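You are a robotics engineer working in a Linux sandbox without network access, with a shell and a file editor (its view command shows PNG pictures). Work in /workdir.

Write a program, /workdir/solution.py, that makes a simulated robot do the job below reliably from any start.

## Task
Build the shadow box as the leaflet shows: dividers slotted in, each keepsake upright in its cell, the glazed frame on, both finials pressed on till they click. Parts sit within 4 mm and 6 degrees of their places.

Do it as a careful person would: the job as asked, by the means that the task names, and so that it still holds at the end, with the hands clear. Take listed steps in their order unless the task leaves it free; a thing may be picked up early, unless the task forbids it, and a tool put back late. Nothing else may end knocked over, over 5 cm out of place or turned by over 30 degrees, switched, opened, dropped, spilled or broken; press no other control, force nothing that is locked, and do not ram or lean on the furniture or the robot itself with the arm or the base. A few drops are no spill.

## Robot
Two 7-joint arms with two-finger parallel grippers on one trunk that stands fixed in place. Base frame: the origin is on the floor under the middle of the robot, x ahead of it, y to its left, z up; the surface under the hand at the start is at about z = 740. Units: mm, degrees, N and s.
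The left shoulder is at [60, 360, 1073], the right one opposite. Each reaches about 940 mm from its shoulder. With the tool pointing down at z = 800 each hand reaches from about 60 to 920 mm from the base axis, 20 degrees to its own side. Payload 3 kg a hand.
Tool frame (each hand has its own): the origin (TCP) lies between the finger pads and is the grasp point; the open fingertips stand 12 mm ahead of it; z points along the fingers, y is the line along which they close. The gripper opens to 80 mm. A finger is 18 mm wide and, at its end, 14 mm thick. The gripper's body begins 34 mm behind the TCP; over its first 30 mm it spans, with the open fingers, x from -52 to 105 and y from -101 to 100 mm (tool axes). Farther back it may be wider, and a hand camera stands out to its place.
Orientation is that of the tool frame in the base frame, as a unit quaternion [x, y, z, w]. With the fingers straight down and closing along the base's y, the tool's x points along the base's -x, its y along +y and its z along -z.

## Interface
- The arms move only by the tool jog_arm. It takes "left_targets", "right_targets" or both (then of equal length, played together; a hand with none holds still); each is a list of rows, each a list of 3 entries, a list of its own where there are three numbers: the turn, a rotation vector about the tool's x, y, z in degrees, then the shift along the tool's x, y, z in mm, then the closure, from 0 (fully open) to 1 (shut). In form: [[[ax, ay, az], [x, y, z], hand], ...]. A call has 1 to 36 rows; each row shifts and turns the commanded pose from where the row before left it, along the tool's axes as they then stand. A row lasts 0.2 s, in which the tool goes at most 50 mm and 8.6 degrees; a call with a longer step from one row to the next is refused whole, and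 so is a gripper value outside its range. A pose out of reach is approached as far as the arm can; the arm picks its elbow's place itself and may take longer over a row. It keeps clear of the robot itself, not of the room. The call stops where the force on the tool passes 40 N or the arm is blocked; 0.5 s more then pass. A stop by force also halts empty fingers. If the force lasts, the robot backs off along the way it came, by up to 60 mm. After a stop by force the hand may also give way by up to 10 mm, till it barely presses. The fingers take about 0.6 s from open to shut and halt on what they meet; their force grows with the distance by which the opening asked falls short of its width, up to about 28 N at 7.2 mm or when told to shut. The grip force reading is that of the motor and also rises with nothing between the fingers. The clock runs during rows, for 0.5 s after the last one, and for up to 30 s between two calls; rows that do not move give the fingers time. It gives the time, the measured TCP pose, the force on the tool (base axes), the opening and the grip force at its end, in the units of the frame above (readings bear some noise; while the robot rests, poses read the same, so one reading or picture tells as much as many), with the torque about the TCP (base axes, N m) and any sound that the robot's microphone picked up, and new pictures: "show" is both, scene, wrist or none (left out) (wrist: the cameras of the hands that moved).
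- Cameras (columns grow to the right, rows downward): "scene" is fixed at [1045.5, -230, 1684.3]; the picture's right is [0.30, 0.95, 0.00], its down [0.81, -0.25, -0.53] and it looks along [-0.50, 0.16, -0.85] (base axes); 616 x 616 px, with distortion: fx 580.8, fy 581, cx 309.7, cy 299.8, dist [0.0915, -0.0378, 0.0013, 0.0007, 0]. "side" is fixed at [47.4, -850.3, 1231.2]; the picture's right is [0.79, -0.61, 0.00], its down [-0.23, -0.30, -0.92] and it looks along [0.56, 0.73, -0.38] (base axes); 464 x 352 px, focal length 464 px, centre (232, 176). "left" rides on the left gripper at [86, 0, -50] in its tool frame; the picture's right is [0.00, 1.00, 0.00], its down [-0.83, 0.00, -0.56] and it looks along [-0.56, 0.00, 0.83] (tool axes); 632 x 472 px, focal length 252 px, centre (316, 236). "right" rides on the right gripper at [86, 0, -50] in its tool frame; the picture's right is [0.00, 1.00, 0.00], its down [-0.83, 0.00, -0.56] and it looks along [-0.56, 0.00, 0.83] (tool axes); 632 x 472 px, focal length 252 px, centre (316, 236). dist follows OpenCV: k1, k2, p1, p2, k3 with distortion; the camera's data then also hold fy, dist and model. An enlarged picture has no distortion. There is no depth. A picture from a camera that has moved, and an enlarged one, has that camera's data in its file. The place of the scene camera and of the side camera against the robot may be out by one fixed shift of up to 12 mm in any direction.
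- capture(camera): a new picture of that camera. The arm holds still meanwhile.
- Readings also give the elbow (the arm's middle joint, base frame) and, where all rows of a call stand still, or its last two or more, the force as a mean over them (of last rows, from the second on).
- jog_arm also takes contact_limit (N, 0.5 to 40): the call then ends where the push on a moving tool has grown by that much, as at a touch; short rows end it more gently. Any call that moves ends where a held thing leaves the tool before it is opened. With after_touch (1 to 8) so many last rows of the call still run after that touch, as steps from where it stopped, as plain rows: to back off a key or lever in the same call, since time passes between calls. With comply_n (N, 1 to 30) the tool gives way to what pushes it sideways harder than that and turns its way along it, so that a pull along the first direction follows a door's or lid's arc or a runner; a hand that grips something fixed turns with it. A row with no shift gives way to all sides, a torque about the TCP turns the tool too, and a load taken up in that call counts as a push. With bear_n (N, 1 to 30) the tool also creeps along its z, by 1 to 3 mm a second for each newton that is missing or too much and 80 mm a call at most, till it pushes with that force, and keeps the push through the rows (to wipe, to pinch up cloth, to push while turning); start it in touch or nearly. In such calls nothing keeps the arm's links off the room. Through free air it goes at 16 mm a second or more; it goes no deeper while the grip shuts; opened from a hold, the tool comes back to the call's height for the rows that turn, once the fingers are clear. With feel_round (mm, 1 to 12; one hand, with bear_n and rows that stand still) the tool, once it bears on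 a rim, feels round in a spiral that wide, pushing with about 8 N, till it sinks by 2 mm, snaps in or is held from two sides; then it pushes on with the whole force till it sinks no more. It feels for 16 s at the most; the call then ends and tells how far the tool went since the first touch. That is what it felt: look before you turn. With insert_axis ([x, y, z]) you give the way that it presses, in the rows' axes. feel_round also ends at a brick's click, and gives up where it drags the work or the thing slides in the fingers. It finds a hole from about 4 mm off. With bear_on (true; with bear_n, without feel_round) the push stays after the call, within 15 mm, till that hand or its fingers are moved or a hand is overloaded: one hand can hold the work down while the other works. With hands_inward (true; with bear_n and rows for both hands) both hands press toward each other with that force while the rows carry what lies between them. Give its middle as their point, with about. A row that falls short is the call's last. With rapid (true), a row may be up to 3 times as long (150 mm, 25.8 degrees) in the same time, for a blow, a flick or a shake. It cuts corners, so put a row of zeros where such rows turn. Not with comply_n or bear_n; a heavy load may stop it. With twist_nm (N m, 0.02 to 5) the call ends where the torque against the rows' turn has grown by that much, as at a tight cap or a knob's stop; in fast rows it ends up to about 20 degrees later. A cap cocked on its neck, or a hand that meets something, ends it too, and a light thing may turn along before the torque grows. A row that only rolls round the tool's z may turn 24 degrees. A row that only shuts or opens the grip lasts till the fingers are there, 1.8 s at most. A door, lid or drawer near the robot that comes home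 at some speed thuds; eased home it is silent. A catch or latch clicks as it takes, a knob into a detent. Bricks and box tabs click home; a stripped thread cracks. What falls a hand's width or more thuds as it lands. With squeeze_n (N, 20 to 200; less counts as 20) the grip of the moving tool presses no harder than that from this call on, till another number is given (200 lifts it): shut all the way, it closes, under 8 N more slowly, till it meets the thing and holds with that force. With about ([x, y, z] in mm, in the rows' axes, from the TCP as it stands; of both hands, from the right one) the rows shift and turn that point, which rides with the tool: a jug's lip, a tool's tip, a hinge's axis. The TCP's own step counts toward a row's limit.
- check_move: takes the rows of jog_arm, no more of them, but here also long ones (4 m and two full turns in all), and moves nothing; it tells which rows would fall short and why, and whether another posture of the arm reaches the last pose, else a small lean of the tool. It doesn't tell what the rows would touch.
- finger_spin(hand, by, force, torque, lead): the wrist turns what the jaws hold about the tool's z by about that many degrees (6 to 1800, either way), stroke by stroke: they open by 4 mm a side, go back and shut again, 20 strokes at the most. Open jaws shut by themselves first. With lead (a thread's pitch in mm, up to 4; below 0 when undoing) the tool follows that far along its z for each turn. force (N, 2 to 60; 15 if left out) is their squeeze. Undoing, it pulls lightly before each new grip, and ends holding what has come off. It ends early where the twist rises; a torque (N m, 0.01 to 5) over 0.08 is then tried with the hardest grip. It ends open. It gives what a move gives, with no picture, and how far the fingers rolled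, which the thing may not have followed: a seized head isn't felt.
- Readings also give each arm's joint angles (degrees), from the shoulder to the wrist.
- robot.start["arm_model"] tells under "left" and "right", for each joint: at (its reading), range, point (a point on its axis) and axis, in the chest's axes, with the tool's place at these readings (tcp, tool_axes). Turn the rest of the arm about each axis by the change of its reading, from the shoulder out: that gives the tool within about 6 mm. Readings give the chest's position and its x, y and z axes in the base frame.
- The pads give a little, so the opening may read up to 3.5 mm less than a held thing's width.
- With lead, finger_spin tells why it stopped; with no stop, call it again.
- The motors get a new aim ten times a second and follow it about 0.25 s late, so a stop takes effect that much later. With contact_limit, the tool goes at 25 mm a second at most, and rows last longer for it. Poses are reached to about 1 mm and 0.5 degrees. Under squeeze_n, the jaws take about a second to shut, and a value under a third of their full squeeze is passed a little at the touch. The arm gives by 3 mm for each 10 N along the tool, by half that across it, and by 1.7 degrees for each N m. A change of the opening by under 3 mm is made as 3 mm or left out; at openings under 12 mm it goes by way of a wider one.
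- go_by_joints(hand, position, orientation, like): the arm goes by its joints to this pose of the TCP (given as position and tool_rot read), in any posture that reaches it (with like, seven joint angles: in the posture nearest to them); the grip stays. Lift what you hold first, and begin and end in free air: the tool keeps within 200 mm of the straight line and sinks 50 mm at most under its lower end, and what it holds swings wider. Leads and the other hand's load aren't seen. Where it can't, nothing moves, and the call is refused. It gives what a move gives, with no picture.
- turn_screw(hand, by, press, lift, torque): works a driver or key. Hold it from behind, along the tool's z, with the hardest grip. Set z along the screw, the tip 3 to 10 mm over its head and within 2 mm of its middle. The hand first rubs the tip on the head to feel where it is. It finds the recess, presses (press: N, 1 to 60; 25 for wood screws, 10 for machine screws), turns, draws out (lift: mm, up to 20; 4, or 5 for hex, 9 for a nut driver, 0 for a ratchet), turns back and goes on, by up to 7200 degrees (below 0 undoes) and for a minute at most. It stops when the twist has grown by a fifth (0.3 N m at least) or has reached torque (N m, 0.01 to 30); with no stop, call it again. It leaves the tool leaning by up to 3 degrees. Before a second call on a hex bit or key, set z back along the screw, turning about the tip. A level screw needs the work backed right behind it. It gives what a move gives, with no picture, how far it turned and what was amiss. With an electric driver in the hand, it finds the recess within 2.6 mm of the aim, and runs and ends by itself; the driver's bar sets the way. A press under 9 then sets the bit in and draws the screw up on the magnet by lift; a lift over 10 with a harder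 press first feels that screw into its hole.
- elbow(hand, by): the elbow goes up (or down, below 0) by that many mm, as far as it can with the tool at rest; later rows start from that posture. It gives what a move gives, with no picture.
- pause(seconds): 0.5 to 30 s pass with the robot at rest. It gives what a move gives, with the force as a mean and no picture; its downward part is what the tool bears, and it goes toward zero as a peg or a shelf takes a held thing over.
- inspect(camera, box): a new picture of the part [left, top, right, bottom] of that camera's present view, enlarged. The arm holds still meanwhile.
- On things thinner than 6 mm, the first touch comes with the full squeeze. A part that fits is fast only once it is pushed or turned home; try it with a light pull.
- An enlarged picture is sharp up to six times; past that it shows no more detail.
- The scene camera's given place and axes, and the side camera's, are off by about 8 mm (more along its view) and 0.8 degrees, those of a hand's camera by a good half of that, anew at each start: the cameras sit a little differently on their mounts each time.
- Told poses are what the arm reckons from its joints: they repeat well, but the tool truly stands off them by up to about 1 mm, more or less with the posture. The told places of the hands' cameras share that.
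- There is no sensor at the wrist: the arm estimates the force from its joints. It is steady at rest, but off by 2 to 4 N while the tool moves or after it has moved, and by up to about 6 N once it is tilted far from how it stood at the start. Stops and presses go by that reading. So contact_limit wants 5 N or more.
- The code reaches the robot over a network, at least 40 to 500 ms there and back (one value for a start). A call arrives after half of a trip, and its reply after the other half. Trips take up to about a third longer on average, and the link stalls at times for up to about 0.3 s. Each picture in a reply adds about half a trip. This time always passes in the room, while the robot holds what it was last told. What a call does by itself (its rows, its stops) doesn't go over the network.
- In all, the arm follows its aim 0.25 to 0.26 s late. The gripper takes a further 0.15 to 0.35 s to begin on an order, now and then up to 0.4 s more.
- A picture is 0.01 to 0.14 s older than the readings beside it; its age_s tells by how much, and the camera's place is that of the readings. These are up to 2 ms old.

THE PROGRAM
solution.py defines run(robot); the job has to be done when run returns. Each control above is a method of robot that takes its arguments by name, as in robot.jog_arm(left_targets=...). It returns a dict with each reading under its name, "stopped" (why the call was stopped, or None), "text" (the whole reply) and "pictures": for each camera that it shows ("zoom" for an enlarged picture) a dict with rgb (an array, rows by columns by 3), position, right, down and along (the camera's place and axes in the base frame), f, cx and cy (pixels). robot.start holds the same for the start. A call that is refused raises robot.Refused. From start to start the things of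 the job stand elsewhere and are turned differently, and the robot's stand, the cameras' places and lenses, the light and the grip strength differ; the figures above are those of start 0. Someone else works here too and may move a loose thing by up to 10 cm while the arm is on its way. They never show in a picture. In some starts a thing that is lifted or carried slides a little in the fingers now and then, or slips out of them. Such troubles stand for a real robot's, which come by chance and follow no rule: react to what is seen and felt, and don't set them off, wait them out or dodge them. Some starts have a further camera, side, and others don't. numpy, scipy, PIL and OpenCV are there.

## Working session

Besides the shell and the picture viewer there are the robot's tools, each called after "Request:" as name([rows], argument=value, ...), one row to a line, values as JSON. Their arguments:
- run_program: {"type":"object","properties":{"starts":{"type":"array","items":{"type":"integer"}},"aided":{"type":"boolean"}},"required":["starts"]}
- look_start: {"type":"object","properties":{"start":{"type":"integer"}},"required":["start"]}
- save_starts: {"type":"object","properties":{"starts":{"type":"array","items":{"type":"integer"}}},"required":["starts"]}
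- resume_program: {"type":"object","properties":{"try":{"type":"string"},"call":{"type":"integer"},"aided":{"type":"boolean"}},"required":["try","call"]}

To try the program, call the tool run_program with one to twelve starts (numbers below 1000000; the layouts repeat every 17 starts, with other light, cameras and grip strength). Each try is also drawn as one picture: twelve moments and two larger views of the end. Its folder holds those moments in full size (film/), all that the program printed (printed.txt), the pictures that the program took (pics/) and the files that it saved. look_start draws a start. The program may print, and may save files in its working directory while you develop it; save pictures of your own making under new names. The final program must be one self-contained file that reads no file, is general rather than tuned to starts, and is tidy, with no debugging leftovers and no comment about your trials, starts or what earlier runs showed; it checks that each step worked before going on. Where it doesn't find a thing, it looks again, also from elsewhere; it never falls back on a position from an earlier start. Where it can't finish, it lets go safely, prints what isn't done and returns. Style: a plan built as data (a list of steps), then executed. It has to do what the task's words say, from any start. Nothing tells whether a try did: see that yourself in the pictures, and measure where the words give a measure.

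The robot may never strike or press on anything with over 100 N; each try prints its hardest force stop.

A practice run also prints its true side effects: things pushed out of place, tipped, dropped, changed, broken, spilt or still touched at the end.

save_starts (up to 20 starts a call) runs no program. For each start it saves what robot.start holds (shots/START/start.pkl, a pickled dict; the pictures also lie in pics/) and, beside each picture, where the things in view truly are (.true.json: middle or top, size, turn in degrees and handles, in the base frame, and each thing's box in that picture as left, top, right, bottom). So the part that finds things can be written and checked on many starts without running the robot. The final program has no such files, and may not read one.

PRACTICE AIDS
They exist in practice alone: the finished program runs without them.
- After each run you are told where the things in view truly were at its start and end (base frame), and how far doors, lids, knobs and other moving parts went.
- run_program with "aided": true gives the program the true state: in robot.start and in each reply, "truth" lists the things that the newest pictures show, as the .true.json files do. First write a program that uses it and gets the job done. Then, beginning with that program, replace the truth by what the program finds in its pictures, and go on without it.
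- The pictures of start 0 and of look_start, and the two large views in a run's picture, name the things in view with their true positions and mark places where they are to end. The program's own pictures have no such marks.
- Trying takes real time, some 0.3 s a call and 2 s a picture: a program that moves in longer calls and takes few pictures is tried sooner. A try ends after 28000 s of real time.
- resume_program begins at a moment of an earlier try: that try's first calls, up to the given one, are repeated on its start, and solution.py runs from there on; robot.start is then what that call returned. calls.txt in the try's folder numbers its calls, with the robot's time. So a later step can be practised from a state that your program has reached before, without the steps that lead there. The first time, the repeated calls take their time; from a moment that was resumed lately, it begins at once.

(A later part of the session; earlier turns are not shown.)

```bash
cd /workdir && ls src && wc -l src/* && cat src/p9_build.py
```

```text
p0_head.py
p1_geometry.py
p2_things.py
p3_vision.py
p4_round.py
p5_search.py
p6_arm.py
p7_scene.py
p8_looking.py
p9_build.py
    16 src/p0_head.py
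    83 src/p1_geometry.py
   263 src/p2_things.py
   203 src/p3_vision.py
   132 src/p4_round.py
   102 src/p5_search.py
   158 src/p6_arm.py
   332 src/p7_scene.py
   382 src/p8_looking.py
   433 src/p9_build.py
  2104 total


# ---------------------------------------------------------------- building

ATTEMPTS = 16   # moves and checks that one step may take
AMENDMENTS = 8  # times that parts are put right again
TOUCH = 7       # N at which a hand that feels its way stops
GIVE = 1.8      # by how much arm and pads yield before a thing slides
CLOSING = {'lay_on', 'set_on', 'press_on'}      # stages before which all that is in the case is checked again


class Builder(Surveyor):
    """Carries out the steps. Each action moves the work on by one stage and tells if it is done."""

    def __init__(self, robot):
        super().__init__(robot)
        self.todo, self.amendments = list(PLAN), 0

    def build(self):
        self.get_bearings()
        while self.todo:
            self.carry_out(self.todo[0])
            done = self.todo.pop(0)
            if self.todo and self.todo[0].action in CLOSING - {done.action}:
                self.amend()
        if strays := self.strays():
            print('Left out of place:', ', '.join(part.kind.name for part in strays))

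    def carry_out(self, step):
        scene = self.scene
        goal = (scene.case.pose @ step.place).p
        alike = [part for part in scene.parts if part.kind is step.kind]
        free = [part for part in alike if not part.place or step.leads_to(part.place)]
        thing = min(free or alike, key=lambda part: np.linalg.norm(part.middle - goal) if part.pose else np.inf)
        thing.place = None
        reason, setbacks = 'it did not come to rest in its place', 0
        for attempt in range(ATTEMPTS):
            try:
                if attempt and not self.covered():
                    self.examine(scene.landmark)
                self.examine(thing, 40 * (setbacks % 3))
                if getattr(self, step.action)(thing, step.place):
                    if step in PLAN:
                        thing.pose, thing.place = scene.case.pose @ step.place, step.place
                    return
            except Setback as setback:
                reason, setbacks = str(setback), setbacks + 1
                self.let_go()
                thing.astray = True
        raise Setback(reason)

    def amend(self):
        """Add the steps that open the box and bring shifted parts back, as long as no finial is fast."""
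        scene = self.scene
        covers = [part for part in scene.parts if part.place and part.kind in (FRAME, FINIAL)]
        fast = any(part.clicked for part in covers if part.kind is FINIAL)
        if fast or self.amendments == AMENDMENTS or not (strays := self.strays()):
            return
        self.amendments += 1
        self.todo[:0] = [step for step in PLAN
                         if step not in self.todo and any(step.leads_to(part.place) for part in strays + covers)]
        for part in covers:
            spot = scene.case.pose.inverse @ part.home if part.kind is FRAME else part.place
            self.todo.insert(0, Step('take_off', part.kind, *spot.p.round(1), spot.yaw))
        for part in strays:
            part.place = None

    def strays(self):
        """The dividers and keepsakes that have left their places."""
        scene = self.scene
        self.examine(scene.landmark)
        built = [part for part in scene.parts if part.place]
        keepsakes = [part for part in built if isinstance(part.kind, Round)]
        shifts = np.array([self.shift_of(part, scene.landmark.views) for part in keepsakes])
        if scene.frame.place:     # a small shift of them all is the frame's play on its pegs
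            shifts -= np.clip(np.median(shifts, 0), -1.2, 1.2)
        dividers = [part for part in built if isinstance(part.kind, Divider) and not self.still_slotted(part)]
        return dividers + [part for part, shift in zip(keepsakes, shifts) if np.linalg.norm(shift) > 3
                           and not (self.look_closely(part, 0) and self.stands(part, part.place, 3))]

    def still_slotted(self, divider):
        """Whether the frame holds it in, the latest views of the case show its crest, or a closer look finds it."""
        crest = divider.pose(strung(corners(80 * SIDES, (0,), (divider.kind.height,))))
        shown = (view.sample(divider.kind.paint.match(view.colours(250)), view.project(crest))
                 for view in self.scene.case.views)
        if self.scene.under_glass(divider) or any(np.nan_to_num(match).mean() > 0.45 for match in shown):
            return True
        return self.look_closely(divider, 0) and self.slotted(divider, divider.place)

    def covered(self):
        """Whether the case lies under a frame that is not yet known to be seated."""
        case, frame = self.scene.case, self.scene.frame
        return frame.pose and not frame.place and np.linalg.norm(frame.pose.p - case.pose.p) < 80

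    # ------------------------------------------------------------ the leaflet's actions

    def slot_in(self, divider, place):
        if self.slotted(divider, place):
            return True
        self.transfer(divider, place)
        return False

    def stand_in(self, keepsake, place):
        if self.stands(keepsake, place, 2.5):
            return True
        if not (self.stands(keepsake, place, 27) and not self.plan(keepsake, place) and self.slide(keepsake)):
            self.transfer(keepsake, place)
        return False

    def lay_on(self, frame, place):
        """Only with both pegs through its holes does the frame lie flat on the rim."""
        aside, above = self.misplacement(frame, place)
        if aside > 10 or above > 2.5:
            if self.covered() and frame.home:     # it may have shifted the case, which it now hides
                place = self.scene.case.pose.inverse @ frame.home
            self.transfer(frame, place)
            return False
        goal = self.scene.case.pose @ place
        frame.place = place
        self.scene.update(frame, Pose.level(*frame.pose.p[:2], goal.p[2], wrapped(frame.pose.yaw, goal.yaw, 180)))
        return True

    def take_off(self, part, place):
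        """A finial goes from this place to a free spot, the frame goes back to this place."""
        if part.kind is FINIAL and part.pose.p[2] > MAT_Z + 20:
            self.set_aside(part, place)
        elif part.kind is FRAME and self.covered():
            self.transfer(part, place)
        else:
            return True
        return False

    def set_on(self, finial, place):
        aside, above = self.misplacement(finial, place)
        if aside < 6 and above < 4:
            return True
        self.transfer(finial, place)
        return False

    def press_on(self, finial, place):
        if not self.set_on(finial, place):
            return False
        if not finial.clicked:
            finial.pose = Pose((self.scene.case.pose @ place).p)
            arm = self.touch(finial, self.choose(Planner(self.scene, finial).presses(self.arms)))
            clicks = arm.clicks
            for force in (20, 26, 30):
                if arm.clicks == clicks:
                    arm.move(arm.aim, rest=10, bear_n=force)
            self.back_off(arm)
            finial.clicked, finial.presses = arm.clicks > clicks, finial.presses + 1
        if not finial.clicked and finial.presses == 3:
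            print('A finial is on its peg and pressed hard, but no click was heard.')
            return True
        return finial.clicked

    def slotted(self, divider, place):
        """Being longer than the hollow, a divider stands on the floor only if it is in its slots."""
        aside, above = self.misplacement(divider, place)
        return aside < 6 and above < 2.5

    def stands(self, keepsake, place, tolerance):
        aside, above = self.misplacement(keepsake, place)
        return aside < tolerance and above < 3 and keepsake.pose.tilt < 12

    def misplacement(self, thing, place):
        """By how much the thing is beside and above its place."""
        goal, kind = self.scene.case.pose @ place, thing.kind
        points = kind.hull if kind.solids else kind.middle[None]
        offsets = min(((thing.pose @ symmetry)(points) - goal(points) for symmetry in kind.turns),
                      key=np.linalg.norm)
        return np.linalg.norm(offsets[:, :2], axis=1).max(), np.abs(offsets[:, 2]).max()

    # ------------------------------------------------------------ from one place to another

    def feasible(self, transfer):
        """Whether the arms can follow the whole way."""
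        arm = transfer.arm
        self.make_way_for(arm)
        way = [*self.way(arm, transfer.approach), transfer.pick, *self.way(arm, transfer.put, transfer.pick)]
        return arm.can_follow(way) and (not transfer.handed or self.feasible(transfer.handed))

    def choose(self, transfers):
        return next(filter(self.feasible, transfers[:30]), None)

    def plan(self, thing, place):
        """A transfer that takes the thing straight to its place, if there is one."""
        kind, planner = thing.kind, Planner(self.scene, thing)
        goals = [(0, self.scene.case.pose @ place @ symmetry) for symmetry in kind.turns]
        if isinstance(kind, Box):
            return (self.choose(planner.best(self.arms, kind.grips, goals))
                    or self.choose(planner.relays(self.arms, goals)))
        if thing.pose.tilt < 45:
            return self.choose(planner.best(self.arms, kind.grips, goals, range(0, 28, 2)))
        return None

    def detours(self, thing, near):
        """Lists of transfers, the most useful first, that set the thing on the mat as nearly upright as can be."""
        kind, tilt, planner = thing.kind, thing.pose.tilt, Planner(self.scene, thing)
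        if tilt < 45:
            yield planner.best(self.arms, kind.grips, planner.resting(near, [0]))
        if isinstance(kind, Round):
            if tilt > 125:
                yield planner.relays(self.arms, planner.resting(near, [0]))
            if tilt > 45:
                yield planner.best(self.arms, kind.turning_grips, planner.resting(thing.middle, range(-110, 111, 10)),
                                   range(0, 9, 2))
            yield planner.best(self.arms, planner.pinches(), planner.resting(thing.middle, [tilt]))

    def transfer(self, thing, place):
        """Bring the thing to its place, or else to a spot from where that can be done."""
        case, transfer = self.scene.case, self.plan(thing, place)
        if not transfer:
            return self.set_aside(thing, place)
        arm = transfer.arm
        in_case = case.pose.inverse @ transfer.put @ transfer.grip.pose.inverse
        if not self.covered():
            # The same hand, turned the same way, shares its errors between looking and placing.
            self.look_closely(self.scene.landmark, arm.attitude(transfer.put)[3], [arm])
        self.pick_up(thing, transfer)
        self.carry(arm, case.pose @ in_case)
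        if thing.kind is not FRAME:
            self.check_case(arm)
        clicks = arm.clicks
        self.set_down(arm, case.pose @ in_case, transfer.drop)
        thing.clicked = arm.clicks > clicks

    def set_aside(self, thing, place):
        """Bring the thing to a free spot between this place and the robot."""
        near = (self.scene.case.pose @ place).p * (1, 0.5, 1) - X * 150
        transfer = next(filter(None, map(self.choose, self.detours(thing, near))), None)
        if transfer:
            goal = transfer.put @ transfer.grip.pose.inverse
            self.pick_up(thing, transfer)
            self.carry(transfer.arm, goal)
            self.set_down(transfer.arm, goal, transfer.drop)
        elif not (isinstance(thing.kind, Round) and self.slide(thing)):
            raise Setback(f'no hand can get at the {thing.kind.name}')

    # ------------------------------------------------------------ taking

    def align(self, arm, goal):
        """Go to the goal, and again till the arm also reads that it is there."""
        for _ in range(4):
            error = arm.measured.inverse @ goal
            if np.linalg.norm(error(SPHERE * 50) - SPHERE * 50, axis=1).max() < 0.6:
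                break
            if arm.aim is goal:
                arm.aim = arm.measured
            self.go(arm, goal, rest=3)
        arm.aim = goal

    @staticmethod
    def feel(arm, goal):
        """Go gently to the goal or till a touch; gives how far off the goal still is."""
        arm.move(goal, pace=3, contact_limit=TOUCH)
        return np.linalg.norm(arm.measured.p - goal.p)

    @staticmethod
    def back_off(arm):
        arm.move(arm.aim.shifted(Z * 35), pace=10, rest=2)
        arm.aim = arm.measured

    def pick_up(self, thing, transfer):
        if transfer.handed:
            return self.take_over(thing, transfer)
        arm, thing.backdrop = transfer.arm, self.scene.landmark.views
        arm.width = transfer.opening
        self.travel(arm, transfer.approach)
        self.align(arm, arm.aim)
        self.check_unmoved(thing, arm)
        self.seize(thing, transfer)
        thing.home = thing.home or thing.pose
        self.go(arm, arm.aim.shifted(Z * 20), pace=8)

    def take_over(self, thing, transfer):
        """The other hand picks the thing up and holds it out; this one takes it from there."""
        giver, arm = transfer.handed.arm, transfer.arm
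        self.pick_up(thing, transfer.handed)
        self.carry(giver, transfer.pick @ transfer.grip.pose.inverse)
        self.align(giver, giver.aim)
        arm.width = transfer.opening
        try:
            self.cross(arm, transfer.approach)
            self.align(arm, transfer.pick @ Pose(-Z * 35))
            self.seize(thing, transfer)
        except Setback:
            arm.move(transfer.approach)
            self.park(arm)
            raise
        arm.load.origin, giver.load = transfer.put, None
        giver.grip(transfer.handed.grip.width + 15)
        self.go(giver, giver.aim @ Pose(-Z * 90), pace=15)

    def seize(self, thing, transfer):
        """Feel the way to the pick and close the fingers."""
        arm, grip, name = transfer.arm, transfer.grip, thing.kind.name
        if all(self.feel(arm, transfer.pick) > 3.5 for _ in range(2)):
            raise Setback(f'the fingers met something on their way to the {name}')
        arm.grip(0)
        if abs(arm.opening - grip.width) > min(10 if grip.improvised else 3.5, grip.width / 2):
            arm.grip(transfer.opening)
            raise Setback(f'the fingers missed the {name}')
        short = transfer.pick.inverse(arm.measured.p) * (1, 0, 1)
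        arm.load = Load(thing, (grip.pose @ Pose(short)).inverse, arm.measured, arm.opening)

    def check_unmoved(self, thing, arm):
        """A last glance; it is left out where a closer look has just proved it wrong."""
        kind = thing.kind
        if thing.missed_at is not None and np.linalg.norm(thing.middle - thing.missed_at) < 2.5:
            return
        if isinstance(kind, Round):
            shift = self.shift_of(thing, [arm.look(thing.middle + SPHERE * 34)])
        elif thing.pose.tilt > 15:
            return
        else:
            pose, quality = fit_edges(kind, thing.pose, [arm.look()], 5, (2, 2, 0.01, 0.01, 0.01, 1))
            shift = pose.p - thing.pose.p if quality > 0.2 else np.inf
        if np.linalg.norm(shift) > 4:
            thing.missed_at = thing.middle
            raise Setback(f'the {kind.name} has been moved')

    # ------------------------------------------------------------ setting down

    def carry(self, arm, goal):
        """Bring the held thing high over this pose."""
        self.travel(arm, self.aloft(arm, goal @ arm.load.pose.inverse), pace=30, spin=6)
        self.check_hold(arm)

    @staticmethod
    def check_hold(arm):
        if not arm.holds():
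            raise Setback(f'the {arm.load.thing.kind.name} slipped')

    def check_case(self, arm):
        landmark = self.scene.landmark
        pose, quality = fit_edges(landmark.kind, landmark.pose, [arm.look()], 5, (2, 2, 1, 0.01, 0.01, 0.7),
                                  self.scene.guides(landmark))
        if quality < 0.2 or np.linalg.norm(pose.p - landmark.pose.p) > 4:
            raise Setback('the case has been moved')

    def set_down(self, arm, goal, drop):
        """Lower the held thing to this pose and let go."""
        thing = arm.load.thing
        seated = self.lower(arm, goal @ arm.load.pose.inverse, drop)
        self.check_hold(arm)
        if not seated:
            raise Setback(f'the {thing.kind.name} would not go down')
        self.release(arm, arm.opening + Planner.RELEASE)
        thing.pose = thing.pose.shifted(-Z * drop)

    def lower(self, arm, put, drop=0):
        """Lower the loaded hand to this pose, feeling for the way where it is stopped; tells if it got there."""
        kind = arm.load.thing.kind
        slack = 12 if isinstance(kind, Round) and kind is not FINIAL else 5
        arm.move(self.aloft(arm, put))
        self.align(arm, put.shifted(Z * {FRAME: 22, FINIAL: 11}.get(kind, 31 - drop)))
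        for height in kind.catches:
            self.sway_past(arm, put.shifted(Z * height), 1.6)
        for sway in (1.6, 2.8):
            if self.feel(arm, put.shifted(-Z)) < slack:
                return True
            self.sway_past(arm, put.at_height(arm.measured.p[2]), sway)
        return self.feel(arm, put.shifted(-Z)) < slack

    @staticmethod
    def sway_past(arm, pose, sway):
        """Sink slowly past this pose, swaying every way, so that edges find their slots and holes their pegs."""
        strokes = [pose.shifted(turn(Z * 150 * count) @ X * sway + Z * up)
                   for count, up in enumerate(np.linspace(2.5, -2.5, 31))]
        arm.move(pose.shifted(Z * 2.5), *strokes, pose.shifted(-Z * 2.5), pace=sway, contact_limit=12)

    def release(self, arm, opening):
        load, arm.load = arm.load, None
        load.thing.pose, load.thing.astray = arm.measured @ load.pose, False
        arm.grip(opening)
        self.back_off(arm)

    def let_go(self):
        """Put back what a hand still holds, and lift the hands clear."""
        for arm in self.arms:
            if arm.holds():
                arm.move(*self.way(arm, arm.load.origin)[:2], pace=30)
                self.lower(arm, arm.load.origin)
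                self.release(arm, arm.opening + 8)
            elif arm.load:
                lost = arm.measured @ arm.load.pose
                arm.load.thing.pose, arm.load = Pose.level(*lost.p[:2], MAT_Z, lost.yaw), None
            arm.move(self.aloft(arm, arm.aim))

    # ------------------------------------------------------------ with shut fingers

    def touch(self, thing, transfer):
        """Set shut fingers on the thing; gives the arm."""
        if not transfer:
            raise Setback(f'no hand can get at the {thing.kind.name}')
        arm = transfer.arm
        arm.width = 0
        self.travel(arm, transfer.put.shifted(Z * 6))
        self.align(arm, arm.aim)
        if not arm.move(arm.aim.shifted(-Z * 14), pace=1.5, contact_limit=5):
            raise Setback(f'the {thing.kind.name} was not felt')
        return arm

    def slide(self, thing):
        """Take a thing to the middle of whichever cell it is in by pressing on it; tells if that could be tried."""
        cells = self.scene.case.pose([step.place.p for step in PLAN if step.action == 'stand_in'])
        *way, down = min(cells - thing.middle, key=np.linalg.norm)
        way, planner = np.array([*way, 0]), Planner(self.scene, thing)
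        if not (2 < np.linalg.norm(way) < 27 and down > -20):
            return False
        nudges, presses = planner.nudges(self.arms, way)[:15], planner.presses(self.arms)[:15]
        transfer = self.choose(nudges + presses if thing.pose.tilt < 170 else presses + nudges)
        if transfer:
            arm = self.touch(thing, transfer)
            arm.move(arm.aim, arm.aim, arm.aim.shifted(way + unit(way) * GIVE), pace=1, rest=2, bear_n=6)
            thing.pose = thing.pose.shifted(way)
            self.back_off(arm)
        return bool(transfer)


def run(robot):
    builder = Builder(robot)
    try:
        builder.build()
    except (Setback, robot.Refused) as trouble:
        print(f'Stopped: {trouble}. Not done:', '; '.join(map(str, builder.todo)))
    try:
        builder.let_go()
        for arm in builder.arms:
            builder.park(arm)
    except (Setback, robot.Refused) as trouble:
        print(f'The hands are not parked: {trouble}.')
```

```bash
cd /workdir && cat dev/mk.py dev/log.py dev/hook_amend.py; diff -r src src_084 | head -300
```

```text
"""mk.py [final] | [run:first:last[:call] ...]: assemble solution.py"""
import sys, glob, pickle, re
import numpy as np
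s = ''.join(open(n).read() for n in sorted(glob.glob('/workdir/src/p*.py')))
if sys.argv[1:] != ['final']:
    d = open('/workdir/dev/log.py').read(); R = []
    for spec in sys.argv[1:]:
        run, first, last, *call = spec.split(':'); first, last = int(first), int(last)
        states = pickle.load(open(f'/workdir/runs/{run}/states.pkl', 'rb'))['states']; n, st = states[first]; n = int(call[0]) if call else n
        line = [l for l in open(f'/workdir/runs/{run}/calls.txt') if re.match(rf'\s*{n}\b', l)][0]; print(run, 'resume at call', n, '|', line.strip()[:70])
        R.append((np.array([float(re.findall(r'\d+\.\d+', line)[0])]), first, last, n, st, states.get(13, (0, st))[1]['things'][15][0]))
    if R: d = d.replace('#RESUME#', f'RESUME = {pickle.dumps(R)!r}')
    s += d
open('/workdir/solution.py', 'w').write(s); compile(s, 'solution.py', 'exec')


# ================================================================ DEV ONLY
import pickle, time, traceback, functools
np.set_printoptions(suppress=True, precision=1, linewidth=200)
_J = []; _F = None; _T = {}; _N = [0, 0.0]; _V = []; _SUM = []
def _log(*a): print(f'[{_N[0]}]', *a, file=_F, flush=True)
def _P(p): return 'None' if p is None else f'{p.p} yaw {p.yaw:.1f} tilt {p.tilt:.1f}'
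class _Robot:
    def __init__(s, r): s._r = r; s.start = r.start; s.Refused = r.Refused; s._note(r.start)
    def _note(s, r):
        if r.get('truth'):
            _T['now'] = r['truth']
    def __getattr__(s, n):
        def f(**k):
            try: r = getattr(s._r, n)(**k)
            except s.Refused as e: _log('      REFUSED', n, str(e)[:300]); _SUM.append('REFUSED'); _N[0] += 1; raise
            _N[0] += 1; s._note(r)
            extra = [l.replace('the force on the tool changed by as much as was asked; the commanded pose now lies on the ', 'TOUCH ')[:300] for l in r['text'].split('\n') if not l.startswith(('left_', 'right_', 'chest', 'time_s', 'stops so')) and 'joints allow' not in l and l.strip()]
            if n == 'go_by_joints': _log('      UNWIND', _J[-1][2 + (k['hand'] == 'right')][3], r[k['hand'] + '_joint angles'], r[k['hand'] + '_position'], extra); _SUM.append('U')
            if n in ('jog_arm', 'elbow', 'go_by_joints'): _J.append((_N[0], n, *[(r[h + '_position'], r[h + '_tool_rot'], r[h + '_elbow'], r[h + '_joint angles']) for h in ('left', 'right')]))
            if n == 'elbow': _log('      elbow', k, _J[-2][2 + (k['hand'] == 'right')][2], r[k['hand'] + '_elbow'], extra)
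            if any('leant' in e for e in extra) and 'LEANT' not in _SUM: _SUM.append('LEANT')
            if n == 'jog_arm':
                h = 'left' if 'left_targets' in k else 'right'; o = {a: b for a, b in k.items() if 'targets' not in a}
                if extra or o: _log('      jog', h, o, r[h + '_position'], 'F', r[h + '_ft_force'], 'w', r[h + '_gripper_width'], extra)
            elif n == 'check_move' and any('short' in x for x in r): _log('      check', r['text'][:160].replace('\n', ' '))
            return r
        return f
_KEY = {'ink bottle': 'bottle', 'watch face': 'watch', 'cotton reel': 'reel', 'china knob': 'knob', 'glazed frame': 'frame', 'long divider': 'teal', 'short divider': 'yellow'}
def _truth(kind, pose):
    ts = [t for t in _T.get('now', []) if _KEY.get(kind.name, kind.name) in t['name']]
    if not ts or pose is None: return ''
    m = pose(kind.middle if kind is not CASE else (0, 9.5, 26.5)); t = min(ts, key=lambda t: np.linalg.norm(m - t['centre']))
    return f"ERR {m - t['centre']} true tilt {t['tilt']} yaw {t['yaw']}"
def _wrap(owner, name, after=None, before=None):
    old = owner[name] if isinstance(owner, dict) else getattr(owner, name)
    def new(*a, **k):
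        if before: before(*a, **k)
        r = old(*a, **k)
        if after: after(r, *a, **k)
        return r
    if isinstance(owner, dict): owner[name] = new
    else: setattr(owner, name, new)
def _vinit(r, v, picture, arm):
    p = dict(picture); p['png'] = cv2.imencode('.png', p.pop('rgb'))[1]; v.n = _N[0]
    v.rec = dict(pic=p, n=_N[0], hand=arm.name, tool=(v.tool.p, v.tool.R), opening=v.opening, load=v.load, truth=_T.get('now')); _V.append(v.rec)
_wrap(View, '__init__', _vinit)
_wrap(Setback, '__init__', lambda r, s, *a: (_log('  SETBACK', *a), _SUM.append(f'{_N[0]}:' + str(a[0]).replace('the ', '')[:40])))
_wrap(globals(), 'calibrate', lambda r, arm, *a: _log('  calibrate', arm.name, _P(r[0]), f'q {r[1]:.2f}', r[2].p, r[3].round(2).tolist()))
_FITS = []
def _fe(r, kind, pose, views, reach, *a, **k):
    _log('    edges', kind.name, [v.n for v in views], 'shift', r[0].p - pose.p, f'{r[0].yaw - pose.yaw:.2f} tilt {r[0].tilt:.1f} q {r[1]:.2f}', _truth(kind, r[0]))
    _FITS.append(dict(kind=kind.name, start=(pose.p, pose.R), end=(r[0].p, r[0].R), views=[v.n for v in views], reach=reach))
_wrap(globals(), 'fit_edges', _fe)
def _fr(r, patches, pose, reach, *a):
    kind = patches[0].kind
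    _log('    round', kind.name, [p.view.n for p in patches], 'shift', r(kind.middle) - pose(kind.middle), f'tilt {r.tilt:.0f} like', np.array([p.likeness(r) for p in patches]), _truth(kind, r))
    _FITS.append(dict(kind=kind.name, start=(pose.p, pose.R), end=(r.p, r.R), views=[p.view.n for p in patches], reach=reach, known=[(t.kind.name, t.pose.p, t.pose.R) for t in _T['b'].scene.known()]))
_wrap(globals(), 'fit_round', _fr)
def _fd(r, patches, pose):
    kind = patches[0].kind
    _log('    divider', kind.name, [p.view.n for p in patches], 'shift', r(kind.middle) - pose(kind.middle), _P(r), 'like', np.array([p.likeness(r) for p in patches]), _truth(kind, r))
_wrap(globals(), 'fit_fallen', _fd)
_wrap(Builder, 'take_over', lambda r, s, t, tr: _log('  handed', [(a.name, a.elbow, a.joints) for a in s.arms]), lambda s, t, tr: _SUM.append(f'{_N[0]}:relay'))
_wrap(Surveyor, '__init__', lambda r, s, *a: _T.__setitem__('b', s))
_wrap(Surveyor, 'assign', lambda r, s, t, *a: _log('  assign', t.kind.name, r, _P(t.pose)))
_wrap(Builder, 'slide', lambda r, s, t: (_log('  SLIDE', t.kind.name, r), r and _SUM.append(f'{_N[0]}:slide')), lambda s, t: _log('  slide from', s.scene.case.pose.inverse(t.middle), round(t.pose.tilt)))
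_wrap(Builder, 'set_aside', before=lambda s, t, *a: (_log('  ASIDE', t.kind.name), _SUM.append(f'{_N[0]}:aside {t.kind.name}')))
_wrap(Surveyor, 'examine', lambda r, s, t, *a, **k: _log('  examined', t.kind.name, _P(t.pose), _truth(t.kind, t.pose)))
_wrap(Builder, 'misplacement', lambda r, s, t, p: r[0] < 28 and _log('  misplacement', np.array(r)))
_wrap(Map, 'seek_newcomer', lambda r, m, k, g, e: _log('  newcomer', k.name, [v.n for v in e], [v.n for v in m.views], *[f'| {sc:.2f} {p.p} {_truth(k, p)}' for sc, p in r]))
_wrap(Builder, 'still_slotted', lambda r, s, d: r or (_log('  NOT SLOTTED', d.place.p), _SUM.append('NOT SLOTTED')))
_wrap(globals(), 'shows_hub', lambda r, v, p: _log('    hub', v.n, r))
def _state(s):
    return dict(arms={a.name: (a.mount.p, a.mount.R, a.white_balance, a.zeros) for a in s.arms}, mat=s.scene.mat and (s.scene.mat.p, s.scene.mat.R),
                things=[[q and (q.p, q.R) for q in (t.pose, t.place)] for t in (s.scene.case, s.scene.rack, *s.scene.parts)])
_STATES = {}
def _step(s, step):
    i = PLAN.index(step) if step in PLAN else 13; _log('STEP', i, step)
    if i in _STATES: _SUM.append(f'{_N[0]}:redo {step.kind.name[:6]}')
    _STATES.setdefault(i, (_N[0], _state(s)))
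_wrap(Surveyor, 'shift_of', lambda r, s, t, v: _log('    shift_of', t.kind.name, r[:2] if r[2] < 9 else 'UNSEEN'))
_wrap(Surveyor, 'settle', lambda r, s, k, ps, p: _log('    settle', len(ps), _P(r), 'up ratio', round(evidence(ps, r) / (1e-9 + evidence(ps, p)), 3)))
_wrap(Builder, 'carry_out', before=_step)
_wrap(Builder, 'pick_up', lambda r, s, t, tr: _log('  picked', f'w {tr.arm.opening}', 'short', tr.arm.load.pose.inverse.p - tr.grip.pose.p),
      lambda s, t, tr: _log('  transfer', tr.arm.name, f'cost {tr.cost:.1f} open {tr.opening} drop {tr.drop}', 'grip', tr.grip.pose.p, 'pick', tr.pick.p, tr.arm.attitude(tr.pick), 'put', tr.put.p, tr.arm.attitude(tr.put)))
_wrap(Builder, 'align', lambda r, s, arm, g: _log('    align', arm.measured.p - g.p, (arm.attitude(arm.measured) - arm.attitude(g)).round(2).tolist(), 'aim', arm.aim.p - g.p))
def _final(rb):
    b = _T['b']; T = rb.capture(camera='scene')['truth']; c = [t for t in T if 'case' in t['name']]
    if not c or not b.scene.case.pose: return _SUM.insert(0, 'NO CASE SEEN')
    c = c[0]; C = Pose.level(*c['centre'][:2], 748, wrapped(c['yaw'], b.scene.case.pose.yaw, 180)) @ Pose((0, -9.5, 0)); out = []
    for st in PLAN:
        g = (C @ st.place)(st.kind.middle); ts = [t for t in T if _KEY.get(st.kind.name, st.kind.name) in t['name']]
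        if not ts: out.append(st.kind.name[:6] + '?'); continue
        t = min(ts, key=lambda t: np.linalg.norm(g - t['centre'])); e = t['centre'] - g
        _log('FINAL', st.kind.name, e, t['tilt'])
        if 2.5 < np.linalg.norm(e) < 60 or (t['tilt'] > 3 and np.linalg.norm(e) < 60): out.append(f"{st.kind.name[:6]}{e}t{t['tilt']}")
    _SUM.insert(0, 'FINAL ' + ' '.join(out))
_run = run
_print = print
def print(*a, **k): _print(*([str(a[0])[:90], str(a[1])[:30]] if a and str(a[0]).startswith('Stopped') else a), **k)
RESUME = None
#RESUME#
def run(robot):
    global _F, PLAN
    _F = open('log.txt', 'w'); t0 = time.time(); _T['now'] = None; _T.pop('now')
    if RESUME:
        _, first, LAST, n, st, HOME = min(pickle.loads(RESUME), key=lambda r: np.abs(r[0] - np.r_[robot.start['time_s'], robot.start['left_position'], robot.start['right_position']][:len(r[0])]).sum()); _N[0] = n
        def bearings(s):
            for a in s.arms: a.mount = Pose(*st['arms'][a.name][:2]); a.white_balance = st['arms'][a.name][2]; a.zeros = (*st['arms'][a.name], np.zeros(7))[3]
            s.scene.mat = Pose(*st['mat'])
            for t, (p, q) in zip((s.scene.case, s.scene.rack, *s.scene.parts), st['things']): t.pose, t.place = p and Pose(*p), q and Pose(*q)
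            s.todo = PLAN[first:LAST + 1]; s.scene.frame.home = Pose(*HOME) if HOME else None
            if 'HOOK' in globals(): HOOK(s)
        Surveyor.get_bearings = bearings
    try:
        rb = _Robot(robot)
        if RESUME: rb.start = dict(robot.pause(seconds=0.5), pictures={h: robot.capture(camera=h)['pictures'][h] for h in ('left', 'right')})
        _run(rb)
        if 'now' in _T: _final(rb)
    except Exception: _log(traceback.format_exc()); print(traceback.format_exc()[-600:])
    finally:
        pickle.dump(dict(views=_V, joints=_J, fits=_FITS, states=_STATES, end=_state(_T['b'])), open('log.pkl', 'wb'))
        pickle.dump(dict(states=_STATES), open('states.pkl', 'wb'))
        print(f'{time.time() - t0:.0f}s cpu {time.process_time():.0f}s n {_N[0]}', '; '.join(_SUM)[:330])

_co = Builder.carry_out; _S = dict(off=0, amends=0, slot=0)
def _carry_out(s, step):
    if step.kind is KNOB and _S['off'] < 2:
        _S['off'] += 1
        _co(s, Step(step.action, step.kind, step.x + 5.5 * (-1) ** _S['off'], step.y, step.z))
        t = next(p for p in s.scene.parts if p.kind is KNOB); t.pose, t.place = s.scene.case.pose @ step.place, step.place
    else: _co(s, step)
Builder.carry_out = _carry_out
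_am = Builder.amend
def _amend(s):
    _S['amends'] += 1
    if _S['amends'] == 2: return _log('AMEND skipped')
    _am(s); _log('AMEND', [str(t) for t in s.todo]); _SUM.append(f'A{len(s.todo)}')
Builder.amend = _amend
_ss = Builder.still_slotted
def _slotted(s, d):
    _S['slot'] += 1
    return _S['slot'] != 3 and _ss(s, d)
Builder.still_slotted = _slotted
diff -r src/p0_head.py src_084/p0_head.py
10c10
< from dataclasses import dataclass, replace
---
> from dataclasses import dataclass
diff -r src/p2_things.py src_084/p2_things.py
207d206
< NEST_EGG = replace(NEST, layers=NEST.layers[1:])    # all of the nest that stands out behind glass
235,237d233
<     def leads_to(self, place):
<         return np.allclose(self.place.p, place.p)
< 
257,258d252
<     Step('set_on', FINIAL, 103, 0, 46.5),
<     Step('set_on', FINIAL, -103, 0, 46.5),
diff -r src/p7_scene.py src_084/p7_scene.py
50c50
<         self.parts = [Thing(step.kind) for step in PLAN if step.action != 'press_on']
---
>         self.parts = [Thing(step.kind) for step in PLAN]
diff -r src/p8_looking.py src_084/p8_looking.py
307,308d306
<         if thing.kind is NEST and self.scene.under_glass(thing):
<             thing = replace(thing, kind=NEST_EGG)
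diff -r src/p9_build.py src_084/p9_build.py
9d8
< CLOSING = {'lay_on', 'set_on', 'press_on'}      # stages before which all that is in the case is checked again
24c23
<             if self.todo and self.todo[0].action in CLOSING - {done.action}:
---
>             if any(step.action == 'lay_on' for step in (done, *self.todo[:1])):
26,27d24
<         if strays := self.strays():
<             print('Left out of place:', ', '.join(part.kind.name for part in strays))
32,35c29,30
<         alike = [part for part in scene.parts if part.kind is step.kind]
<         free = [part for part in alike if not part.place or step.leads_to(part.place)]
<         thing = min(free or alike, key=lambda part: np.linalg.norm(part.middle - goal) if part.pose else np.inf)
<         thing.place = None
---
>         free = [part for part in scene.parts if part.kind is step.kind and not part.place]
>         thing = min(free, key=lambda part: np.linalg.norm(part.middle - goal) if part.pose else np.inf)
53,70c48,49
<         """Add the steps that open the box and bring shifted parts back, as long as no finial is fast."""
<         scene = self.scene
<         covers = [part for part in scene.parts if part.place and part.kind in (FRAME, FINIAL)]
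<         fast = any(part.clicked for part in covers if part.kind is FINIAL)
<         if fast or self.amendments == AMENDMENTS or not (strays := self.strays()):
<             return
<         self.amendments += 1
<         self.todo[:0] = [step for step in PLAN
<                          if step not in self.todo and any(step.leads_to(part.place) for part in strays + covers)]
<         for part in covers:
<             spot = scene.case.pose.inverse @ part.home if part.kind is FRAME else part.place
<             self.todo.insert(0, Step('take_off', part.kind, *spot.p.round(1), spot.yaw))
<         for part in strays:
<             part.place = None
< 
<     def strays(self):
<         """The dividers and keepsakes that have left their places."""
<         scene = self.scene
---
>         """Just before and after the frame goes on: add the steps that bring shifted parts back."""
>         scene, frame = self.scene, self.scene.frame
75c54
<         if scene.frame.place:     # a small shift of them all is the frame's play on its pegs
---
>         if frame.place:     # a small shift of them all is the frame's play on its pegs
77,79c56,73
<         dividers = [part for part in built if isinstance(part.kind, Divider) and not self.still_slotted(part)]
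<         return dividers + [part for part, shift in zip(keepsakes, shifts) if np.linalg.norm(shift) > 3
<                            and not (self.look_closely(part, 0) and self.stands(part, part.place, 3))]
---
>         strays = [part for part in built if isinstance(part.kind, Divider) and not self.still_slotted(part)]
>         strays += [part for part, shift in zip(keepsakes, shifts) if np.linalg.norm(shift) > 3
>                    and not (self.look_closely(part, 0) and self.stands(part, part.place, 3))]
>         if strays and self.amendments == AMENDMENTS:
>             print('Left out of place:', ', '.join(part.kind.name for part in strays))
>         elif strays:
>             self.redo(strays)
> 
>     def redo(self, strays):
>         scene, frame = self.scene, self.scene.frame
>         self.amendments += 1
>         steps = [step for step in PLAN if any(np.allclose(part.place.p, step.place.p) for part in strays)]
>         for part in strays:
>             part.place = None
>         if frame.place:
>             frame.place, home = None, scene.case.pose.inverse @ frame.home
>             steps = [Step('take_off', FRAME, *home.p.round(), home.yaw), *steps, PLAN[scene.parts.index(frame)]]
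>         self.todo[:0] = steps
123,135c117,118
<     def take_off(self, part, place):
<         """A finial goes from this place to a free spot, the frame goes back to this place."""
<         if part.kind is FINIAL and part.pose.p[2] > MAT_Z + 20:
<             self.set_aside(part, place)
<         elif part.kind is FRAME and self.covered():
<             self.transfer(part, place)
<         else:
<             return True
<         return False
< 
<     def set_on(self, finial, place):
<         aside, above = self.misplacement(finial, place)
<         if aside < 6 and above < 4:
---
>     def take_off(self, frame, place):
>         if not self.covered():
137c120
<         self.transfer(finial, place)
---
>         self.transfer(frame, place)
141c124,126
<         if not self.set_on(finial, place):
---
>         aside, above = self.misplacement(finial, place)
>         if aside > 6 or above > 4:
>             self.transfer(finial, place)
214c199
<             return self.set_aside(thing, place)
---
>             return self.set_aside(thing, (case.pose @ place).p * (1, 0.5, 1) - X * 150)
228,230c213
<     def set_aside(self, thing, place):
<         """Bring the thing to a free spot between this place and the robot."""
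<         near = (self.scene.case.pose @ place).p * (1, 0.5, 1) - X * 150
---
>     def set_aside(self, thing, near):
```

```bash
cd /workdir && sed -n 150,263p src/p2_things.py; sed -n 1,110p src/p7_scene.py
```

```text
class Divider(Box):
    """A strip on edge, with two notches that open to its top or its foot."""

    def __init__(self, name, paint, tint, half_length, notch, open_at, catches):
        super().__init__(name, paint, tint, (half_length, 2, 0, 27))
        self.catches = catches      # heights over its seat at which it enters slots
        self.flat = Box(name, paint, tint, (half_length, 13.5, 0, 4))
        self.crest = Box(name, paint, tint, (half_length, 2, 27, 27))
        self.tumbles = [X * roll for roll in range(0, 180, 36)]
        teeth = (notch + 2.5, half_length), (2.5 - notch, notch - 2.5), (-half_length, -notch - 2.5)
        self.pieces = [(1, corners(xs, (-2, 2), (13.5, open_at))) for xs in teeth]
        self.pieces.append((1, corners(half_length * SIDES, (-2, 2), (13.5, 27 - open_at))))
        self.grips = sorted((self.by_faces(x, yaw, lean) for x in (0, 16, -16, 56, -56) for yaw in (0, 180)
                             for lean in (0, 10, -10, 20, -20)), key=lambda grip: grip.cost)
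        # Lying flat, it is taken by its edges at one end, and the other hand takes the other end.
        self.relays = [(self.by_edges(x, side * (90 + askew), depth), self.by_faces(x - 130, 0, 0))
                       for x in (74, 60) for side in SIDES for askew in (0, 15, -15, 30, -30) for depth in (1, 3, 6)]
        self.offers = [turn(Z * yaw) @ turn(X * roll) for yaw in (90, -90) for roll in (45, -45)]

    @staticmethod
    def by_faces(x, yaw, lean):
        return Grip(Pose((x, 0, 25), pointing_down(yaw, lean)), 3.5, abs(x) / 6 + abs(lean) / 2)

    def by_edges(self, x, roll, depth):
        R = turn(X * roll) @ pointing_down(180)
        askew = math.radians(abs(abs(roll) - 90))
        beyond = depth + 13.5 * math.sin(askew)
        pose = Pose(self.middle + X * x + R[:, 2] * (beyond - FINGERTIP), R)
        return Grip(pose, 27 * math.cos(askew) + 4 * math.sin(askew) - 1, 30 * askew + 6 / depth + (74 - x) / 7)


FRAME_GRIPS = [Grip(Pose((x, y, 16.8), pointing_down(yaw + flip)), 15.6, cost)
               for x, y, yaw, cost in ((0, 91, 0, 0), (103, 0, 90, 12)) for flip in (0, 180)]
RING = np.array([0, 105.5, 4])

MAT = Box('mat', GREY, (-1, 0, 1), (420, 170, 8, 8))
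RACK = Box('rack', BROWN, (1, 0, -1), (65, 70, 0, 16))
CASE = Box('case', DARK, (-0.33, -0.33, -0.33), (108.6, 96.65, 0.5, 34), (96.7, 84.8, 6.7, 33.8),
           studs=((-103, 0, 53), (103, 0, 53), RING))
FRAME = Box('glazed frame', GILT, (0.5, 0.5, -1), (110.7, 98.7, 11.6, 11.6), (95, 83, 11.6, 11.6), grips=FRAME_GRIPS)
LONG_DIVIDER = Divider('long divider', TEAL, (-1, 0.5, 0.5), 100, 33, 27, catches=(28,))
SHORT_DIVIDER = Divider('short divider', YELLOW, (0.3, 0.7, -1), 88, 29, 0, catches=(28, 11.5))

BOTTLE = Round('ink bottle', (19.4, 13.5), (7, 26), [(GREEN, 12, 12)],
               [(GREEN, [(13.3, 0), (13.5, 13.5), (7, 17)]), (GREEN, [(7.3, 17), (7, 25)])])
WATCH = Round('watch face', (5, 34.8), (5, 34.8), [(WHITE, 16, 11)],
              [(SILVER, [(17.8, 0), (18, 9), (17, 11)]), (WHITE, [(16.3, 11)])])
REEL = Round('cotton reel', (18, 26.8), (12.5, 26.8), [(RED, 13, 4), (TAN, 13, 25)],
             [(TAN, [(14, 0), (14, 3)]), (RED, [(12.7, 3), (12.7, 22)]), (TAN, [(14, 22), (14, 25)])])
THIMBLE = Round('thimble', (10, 17.8), (9, 19), [(BLUE, 10, 10)], [(BLUE, [(10.5, 0), (9, 16), (5, 22)])])
ROSE = Round('rose', (9, 32.2), (9, 32.2), [(PINK, 15, 12)],
             [(LEAF, [(13, 0), (13, 3)]), (PINK, [(8, 3), (17, 10), (16, 14), (10, 17.5)])])
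TOADSTOOL = Round('toadstool', (11, 31.2), (14, 31.2), [(ORANGE, 15, 17)],
                  [(CREAM, [(13, 0), (11.5, 3)]), (CREAM, [(7, 3), (7, 11)]),
                   (ORANGE, [(7, 11), (15.5, 12), (16.5, 16), (13, 22.5), (6, 26)])])
NEST = Round('nest', (15, 14.6), (8, 36.6), [(EGG, 7, 19), (BROWN, 18, 10)],
             [(BROWN, [(15, 0), (19, 5), (18.5, 12.5)]), (EGG, [(8, 14), (8, 20), (4, 24)])])
NEST_EGG = replace(NEST, layers=NEST.layers[1:])    # all of the nest that stands out behind glass
KNOB = Round('china knob', (11, 28.5), (13.5, 28.5), [(PURPLE, 14, 15)],
             [(GOLD, [(11, 0), (11, 2), (6, 3)]), (GOLD, [(6, 3), (6, 9)]),
              (PURPLE, [(6, 9), (15, 10), (15, 17.5), (8, 22), (4, 23)])])
COG = Round('cog', (6, 14.8), (2, 35.6), [(GOLD, 16, 5)],
            [(GOLD, [(17.5, 0), (17.5, 4)]), (GOLD, [(7.5, 4), (7.5, 12)]), (GOLD, [(4, 12)])])
FINIAL = Round('finial', (3.5, 14), (5, 14), [(BLACKER_THAN_SHADE, 7, 7), (BLACK, 7, 7)],
               [(BLACK, [(7.5, 0), (7.5, 8), (6, 13), (2, 17)])])


# ---------------------------------------------------------------- the plan


@dataclass(frozen=True)
class Step:
    """One step of the leaflet. The place is in the case's axes: x from peg to peg, y to the ring."""

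    action: str
    kind: object
    x: float
    y: float
    z: float
    yaw: float = 0

    @property
    def place(self):
        return Pose.level(self.x, self.y, self.z, self.yaw)

    def leads_to(self, place):
        return np.allclose(self.place.p, place.p)

    def __str__(self):
        return f"{self.action.replace('_', ' ')} the {self.kind.name} at ({self.x}, {self.y})"


PLAN = [
    Step('slot_in', LONG_DIVIDER, 0, 29, 6),
    Step('slot_in', LONG_DIVIDER, 0, -29, 6),
    Step('slot_in', SHORT_DIVIDER, 33, 0, 6, 90),
    Step('slot_in', SHORT_DIVIDER, -33, 0, 6, 90),
    Step('stand_in', BOTTLE, 66, 58, 6),
    Step('stand_in', WATCH, 0, 58, 6),
    Step('stand_in', REEL, -66, 58, 6),
    Step('stand_in', THIMBLE, 66, 0, 6),
    Step('stand_in', ROSE, 0, 0, 6),
    Step('stand_in', TOADSTOOL, -66, 0, 6),
    Step('stand_in', NEST, 66, -58, 6),
    Step('stand_in', KNOB, 0, -58, 6),
    Step('stand_in', COG, -66, -58, 6),
    Step('lay_on', FRAME, 0, 0, 34),
    Step('set_on', FINIAL, 103, 0, 46.5),
    Step('set_on', FINIAL, -103, 0, 46.5),
    Step('press_on', FINIAL, 103, 0, 46.5),
    Step('press_on', FINIAL, -103, 0, 46.5),
]




# ---------------------------------------------------------------- what stands where


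@dataclass(eq=False)
class Thing:
    kind: object
    pose: Pose = None       # None while its whereabouts are unknown
    place: Pose = None      # in the case's axes, once it is built in
    home: Pose = None       # where it was first taken from
    views: tuple = ()       # in which it was last seen from close by
    backdrop: tuple = ()    # views of the case from just before it was last taken
    missed_at: object = None    # where a last glance before the pick did not show it
    astray: bool = False    # it may have fallen or been knocked
    clicked: bool = False
    presses: int = 0

    @property
    def middle(self):
        return self.pose(self.kind.middle)


BODY = np.array([((-26, -101, -110), (26, 101, -36)), ((-52, -45, -110), (0, 45, -43)),
                 ((0, -45, -110), (98, 45, -50)), ((-55, -55, -260), (55, 55, -110))], float)


def hand_outline(opening):
    """The corners of the fingertips, palm, camera and wrist, in tool axes."""
    tips = corners(9 * SIDES, np.outer(SIDES, (opening / 2, opening / 2 + 13.6)).ravel(), (FINGERTIP,))
    return np.vstack([tips, *(corners(*box.T) for box in BODY)])


def hand_distance(opening, points):
    """The least distance of the hand from these points in tool axes; below zero if one lies in it."""
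    x, y, z = np.abs(points[:, 0]), np.abs(points[:, 1]) - opening / 2, points[:, 2]
    thickness = 13.6 + 0.62 * np.clip(-3.5 - z, 0, 40)
    fingers = np.stack([x - 9, np.maximum(-y, y - thickness), z - FINGERTIP], 1)
    beyond = np.vstack([fingers[None], np.maximum(BODY[:, None, 0] - points, points - BODY[:, None, 1])])
    outside = np.sqrt((np.maximum(beyond, 0) ** 2).sum(2))
    return np.where(outside > 0, outside, beyond.max(2)).min(initial=50.0)


class Scene:
    """The mat and the things on and round it, as far as they have been seen."""

    def __init__(self):
        self.mat = None
        self.case, self.rack = Thing(CASE), Thing(RACK)
        self.parts = [Thing(step.kind) for step in PLAN if step.action != 'press_on']
        self.frame = next(part for part in self.parts if part.kind is FRAME)

    @property
    def landmark(self):
        """What tells where the case is: the frame, once that is on."""
        return self.frame if self.frame.place else self.case

    def guides(self, thing):
        """The crests of the dividers that are built into the thing, with their places."""
        return [(part.kind.crest, part.place) for part in self.parts
                if thing is self.case and isinstance(part.kind, Divider) and part.place]

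    def known(self, but=None):
        return [t for t in (self.case, self.rack, *self.parts) if t.pose is not None and t is not but]

    def obstacles(self, but=None):
        rim = self.mat(MAT.points) if self.mat else np.zeros((0, 3))
        return np.vstack([rim, *(thing.pose(thing.kind.points) for thing in self.known(but))])

    def hiding(self, thing, eye):
        """The walls and bars that stand between the eye and the thing, and a divider's twin."""
        hulls = []
        for other in self.known(thing):
            if other.kind is thing.kind and isinstance(other.kind, Divider):
                hulls.append(other.pose(other.kind.hull + np.sign(other.kind.hull - other.kind.middle)))
            middle, seen_from = other.pose.inverse([thing.middle, eye])
            for solid in other.kind.solids:
                nearest = np.clip(middle, solid.min(0), solid.max(0))
                if (seen_from - nearest) @ (nearest - middle) > 0:
                    hulls.append(other.pose(solid))
        return hulls

    def update(self, thing, pose):
        """Note a thing's pose; the landmark takes the case and all that is built into it along."""
        thing.pose = pose
        if thing is self.landmark:
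            self.case.pose = pose @ (thing.place or Pose()).inverse
            for part in self.parts:
                if part.place:
                    part.pose = self.case.pose @ part.place

    def masks(self, sought=None, look_inside=False):
        """Convex bodies round the known things, where a search need not look; the glass is a place to look."""
        bodies = []
        for thing in self.known(sought):
            kind = thing.kind
            parts = [kind.hull if kind.solids else kind.points]
            if kind in (CASE, FRAME):
                parts = kind.solids if look_inside or self.frame.place else parts
            elif look_inside if kind is RACK else self.under_glass(thing):
                continue
            bodies += [thing.pose(part + 4 * np.sign(part - part.mean(0))) for part in parts]
        return bodies

    def under_glass(self, thing):
        return bool(self.frame.place and thing.place and thing.place.p[2] < CASE.height)

    def ground(self, points):
        """The height of the table, the mat, the case's floor or the frame's glass at these points."""
        heights = TABLE_Z
```

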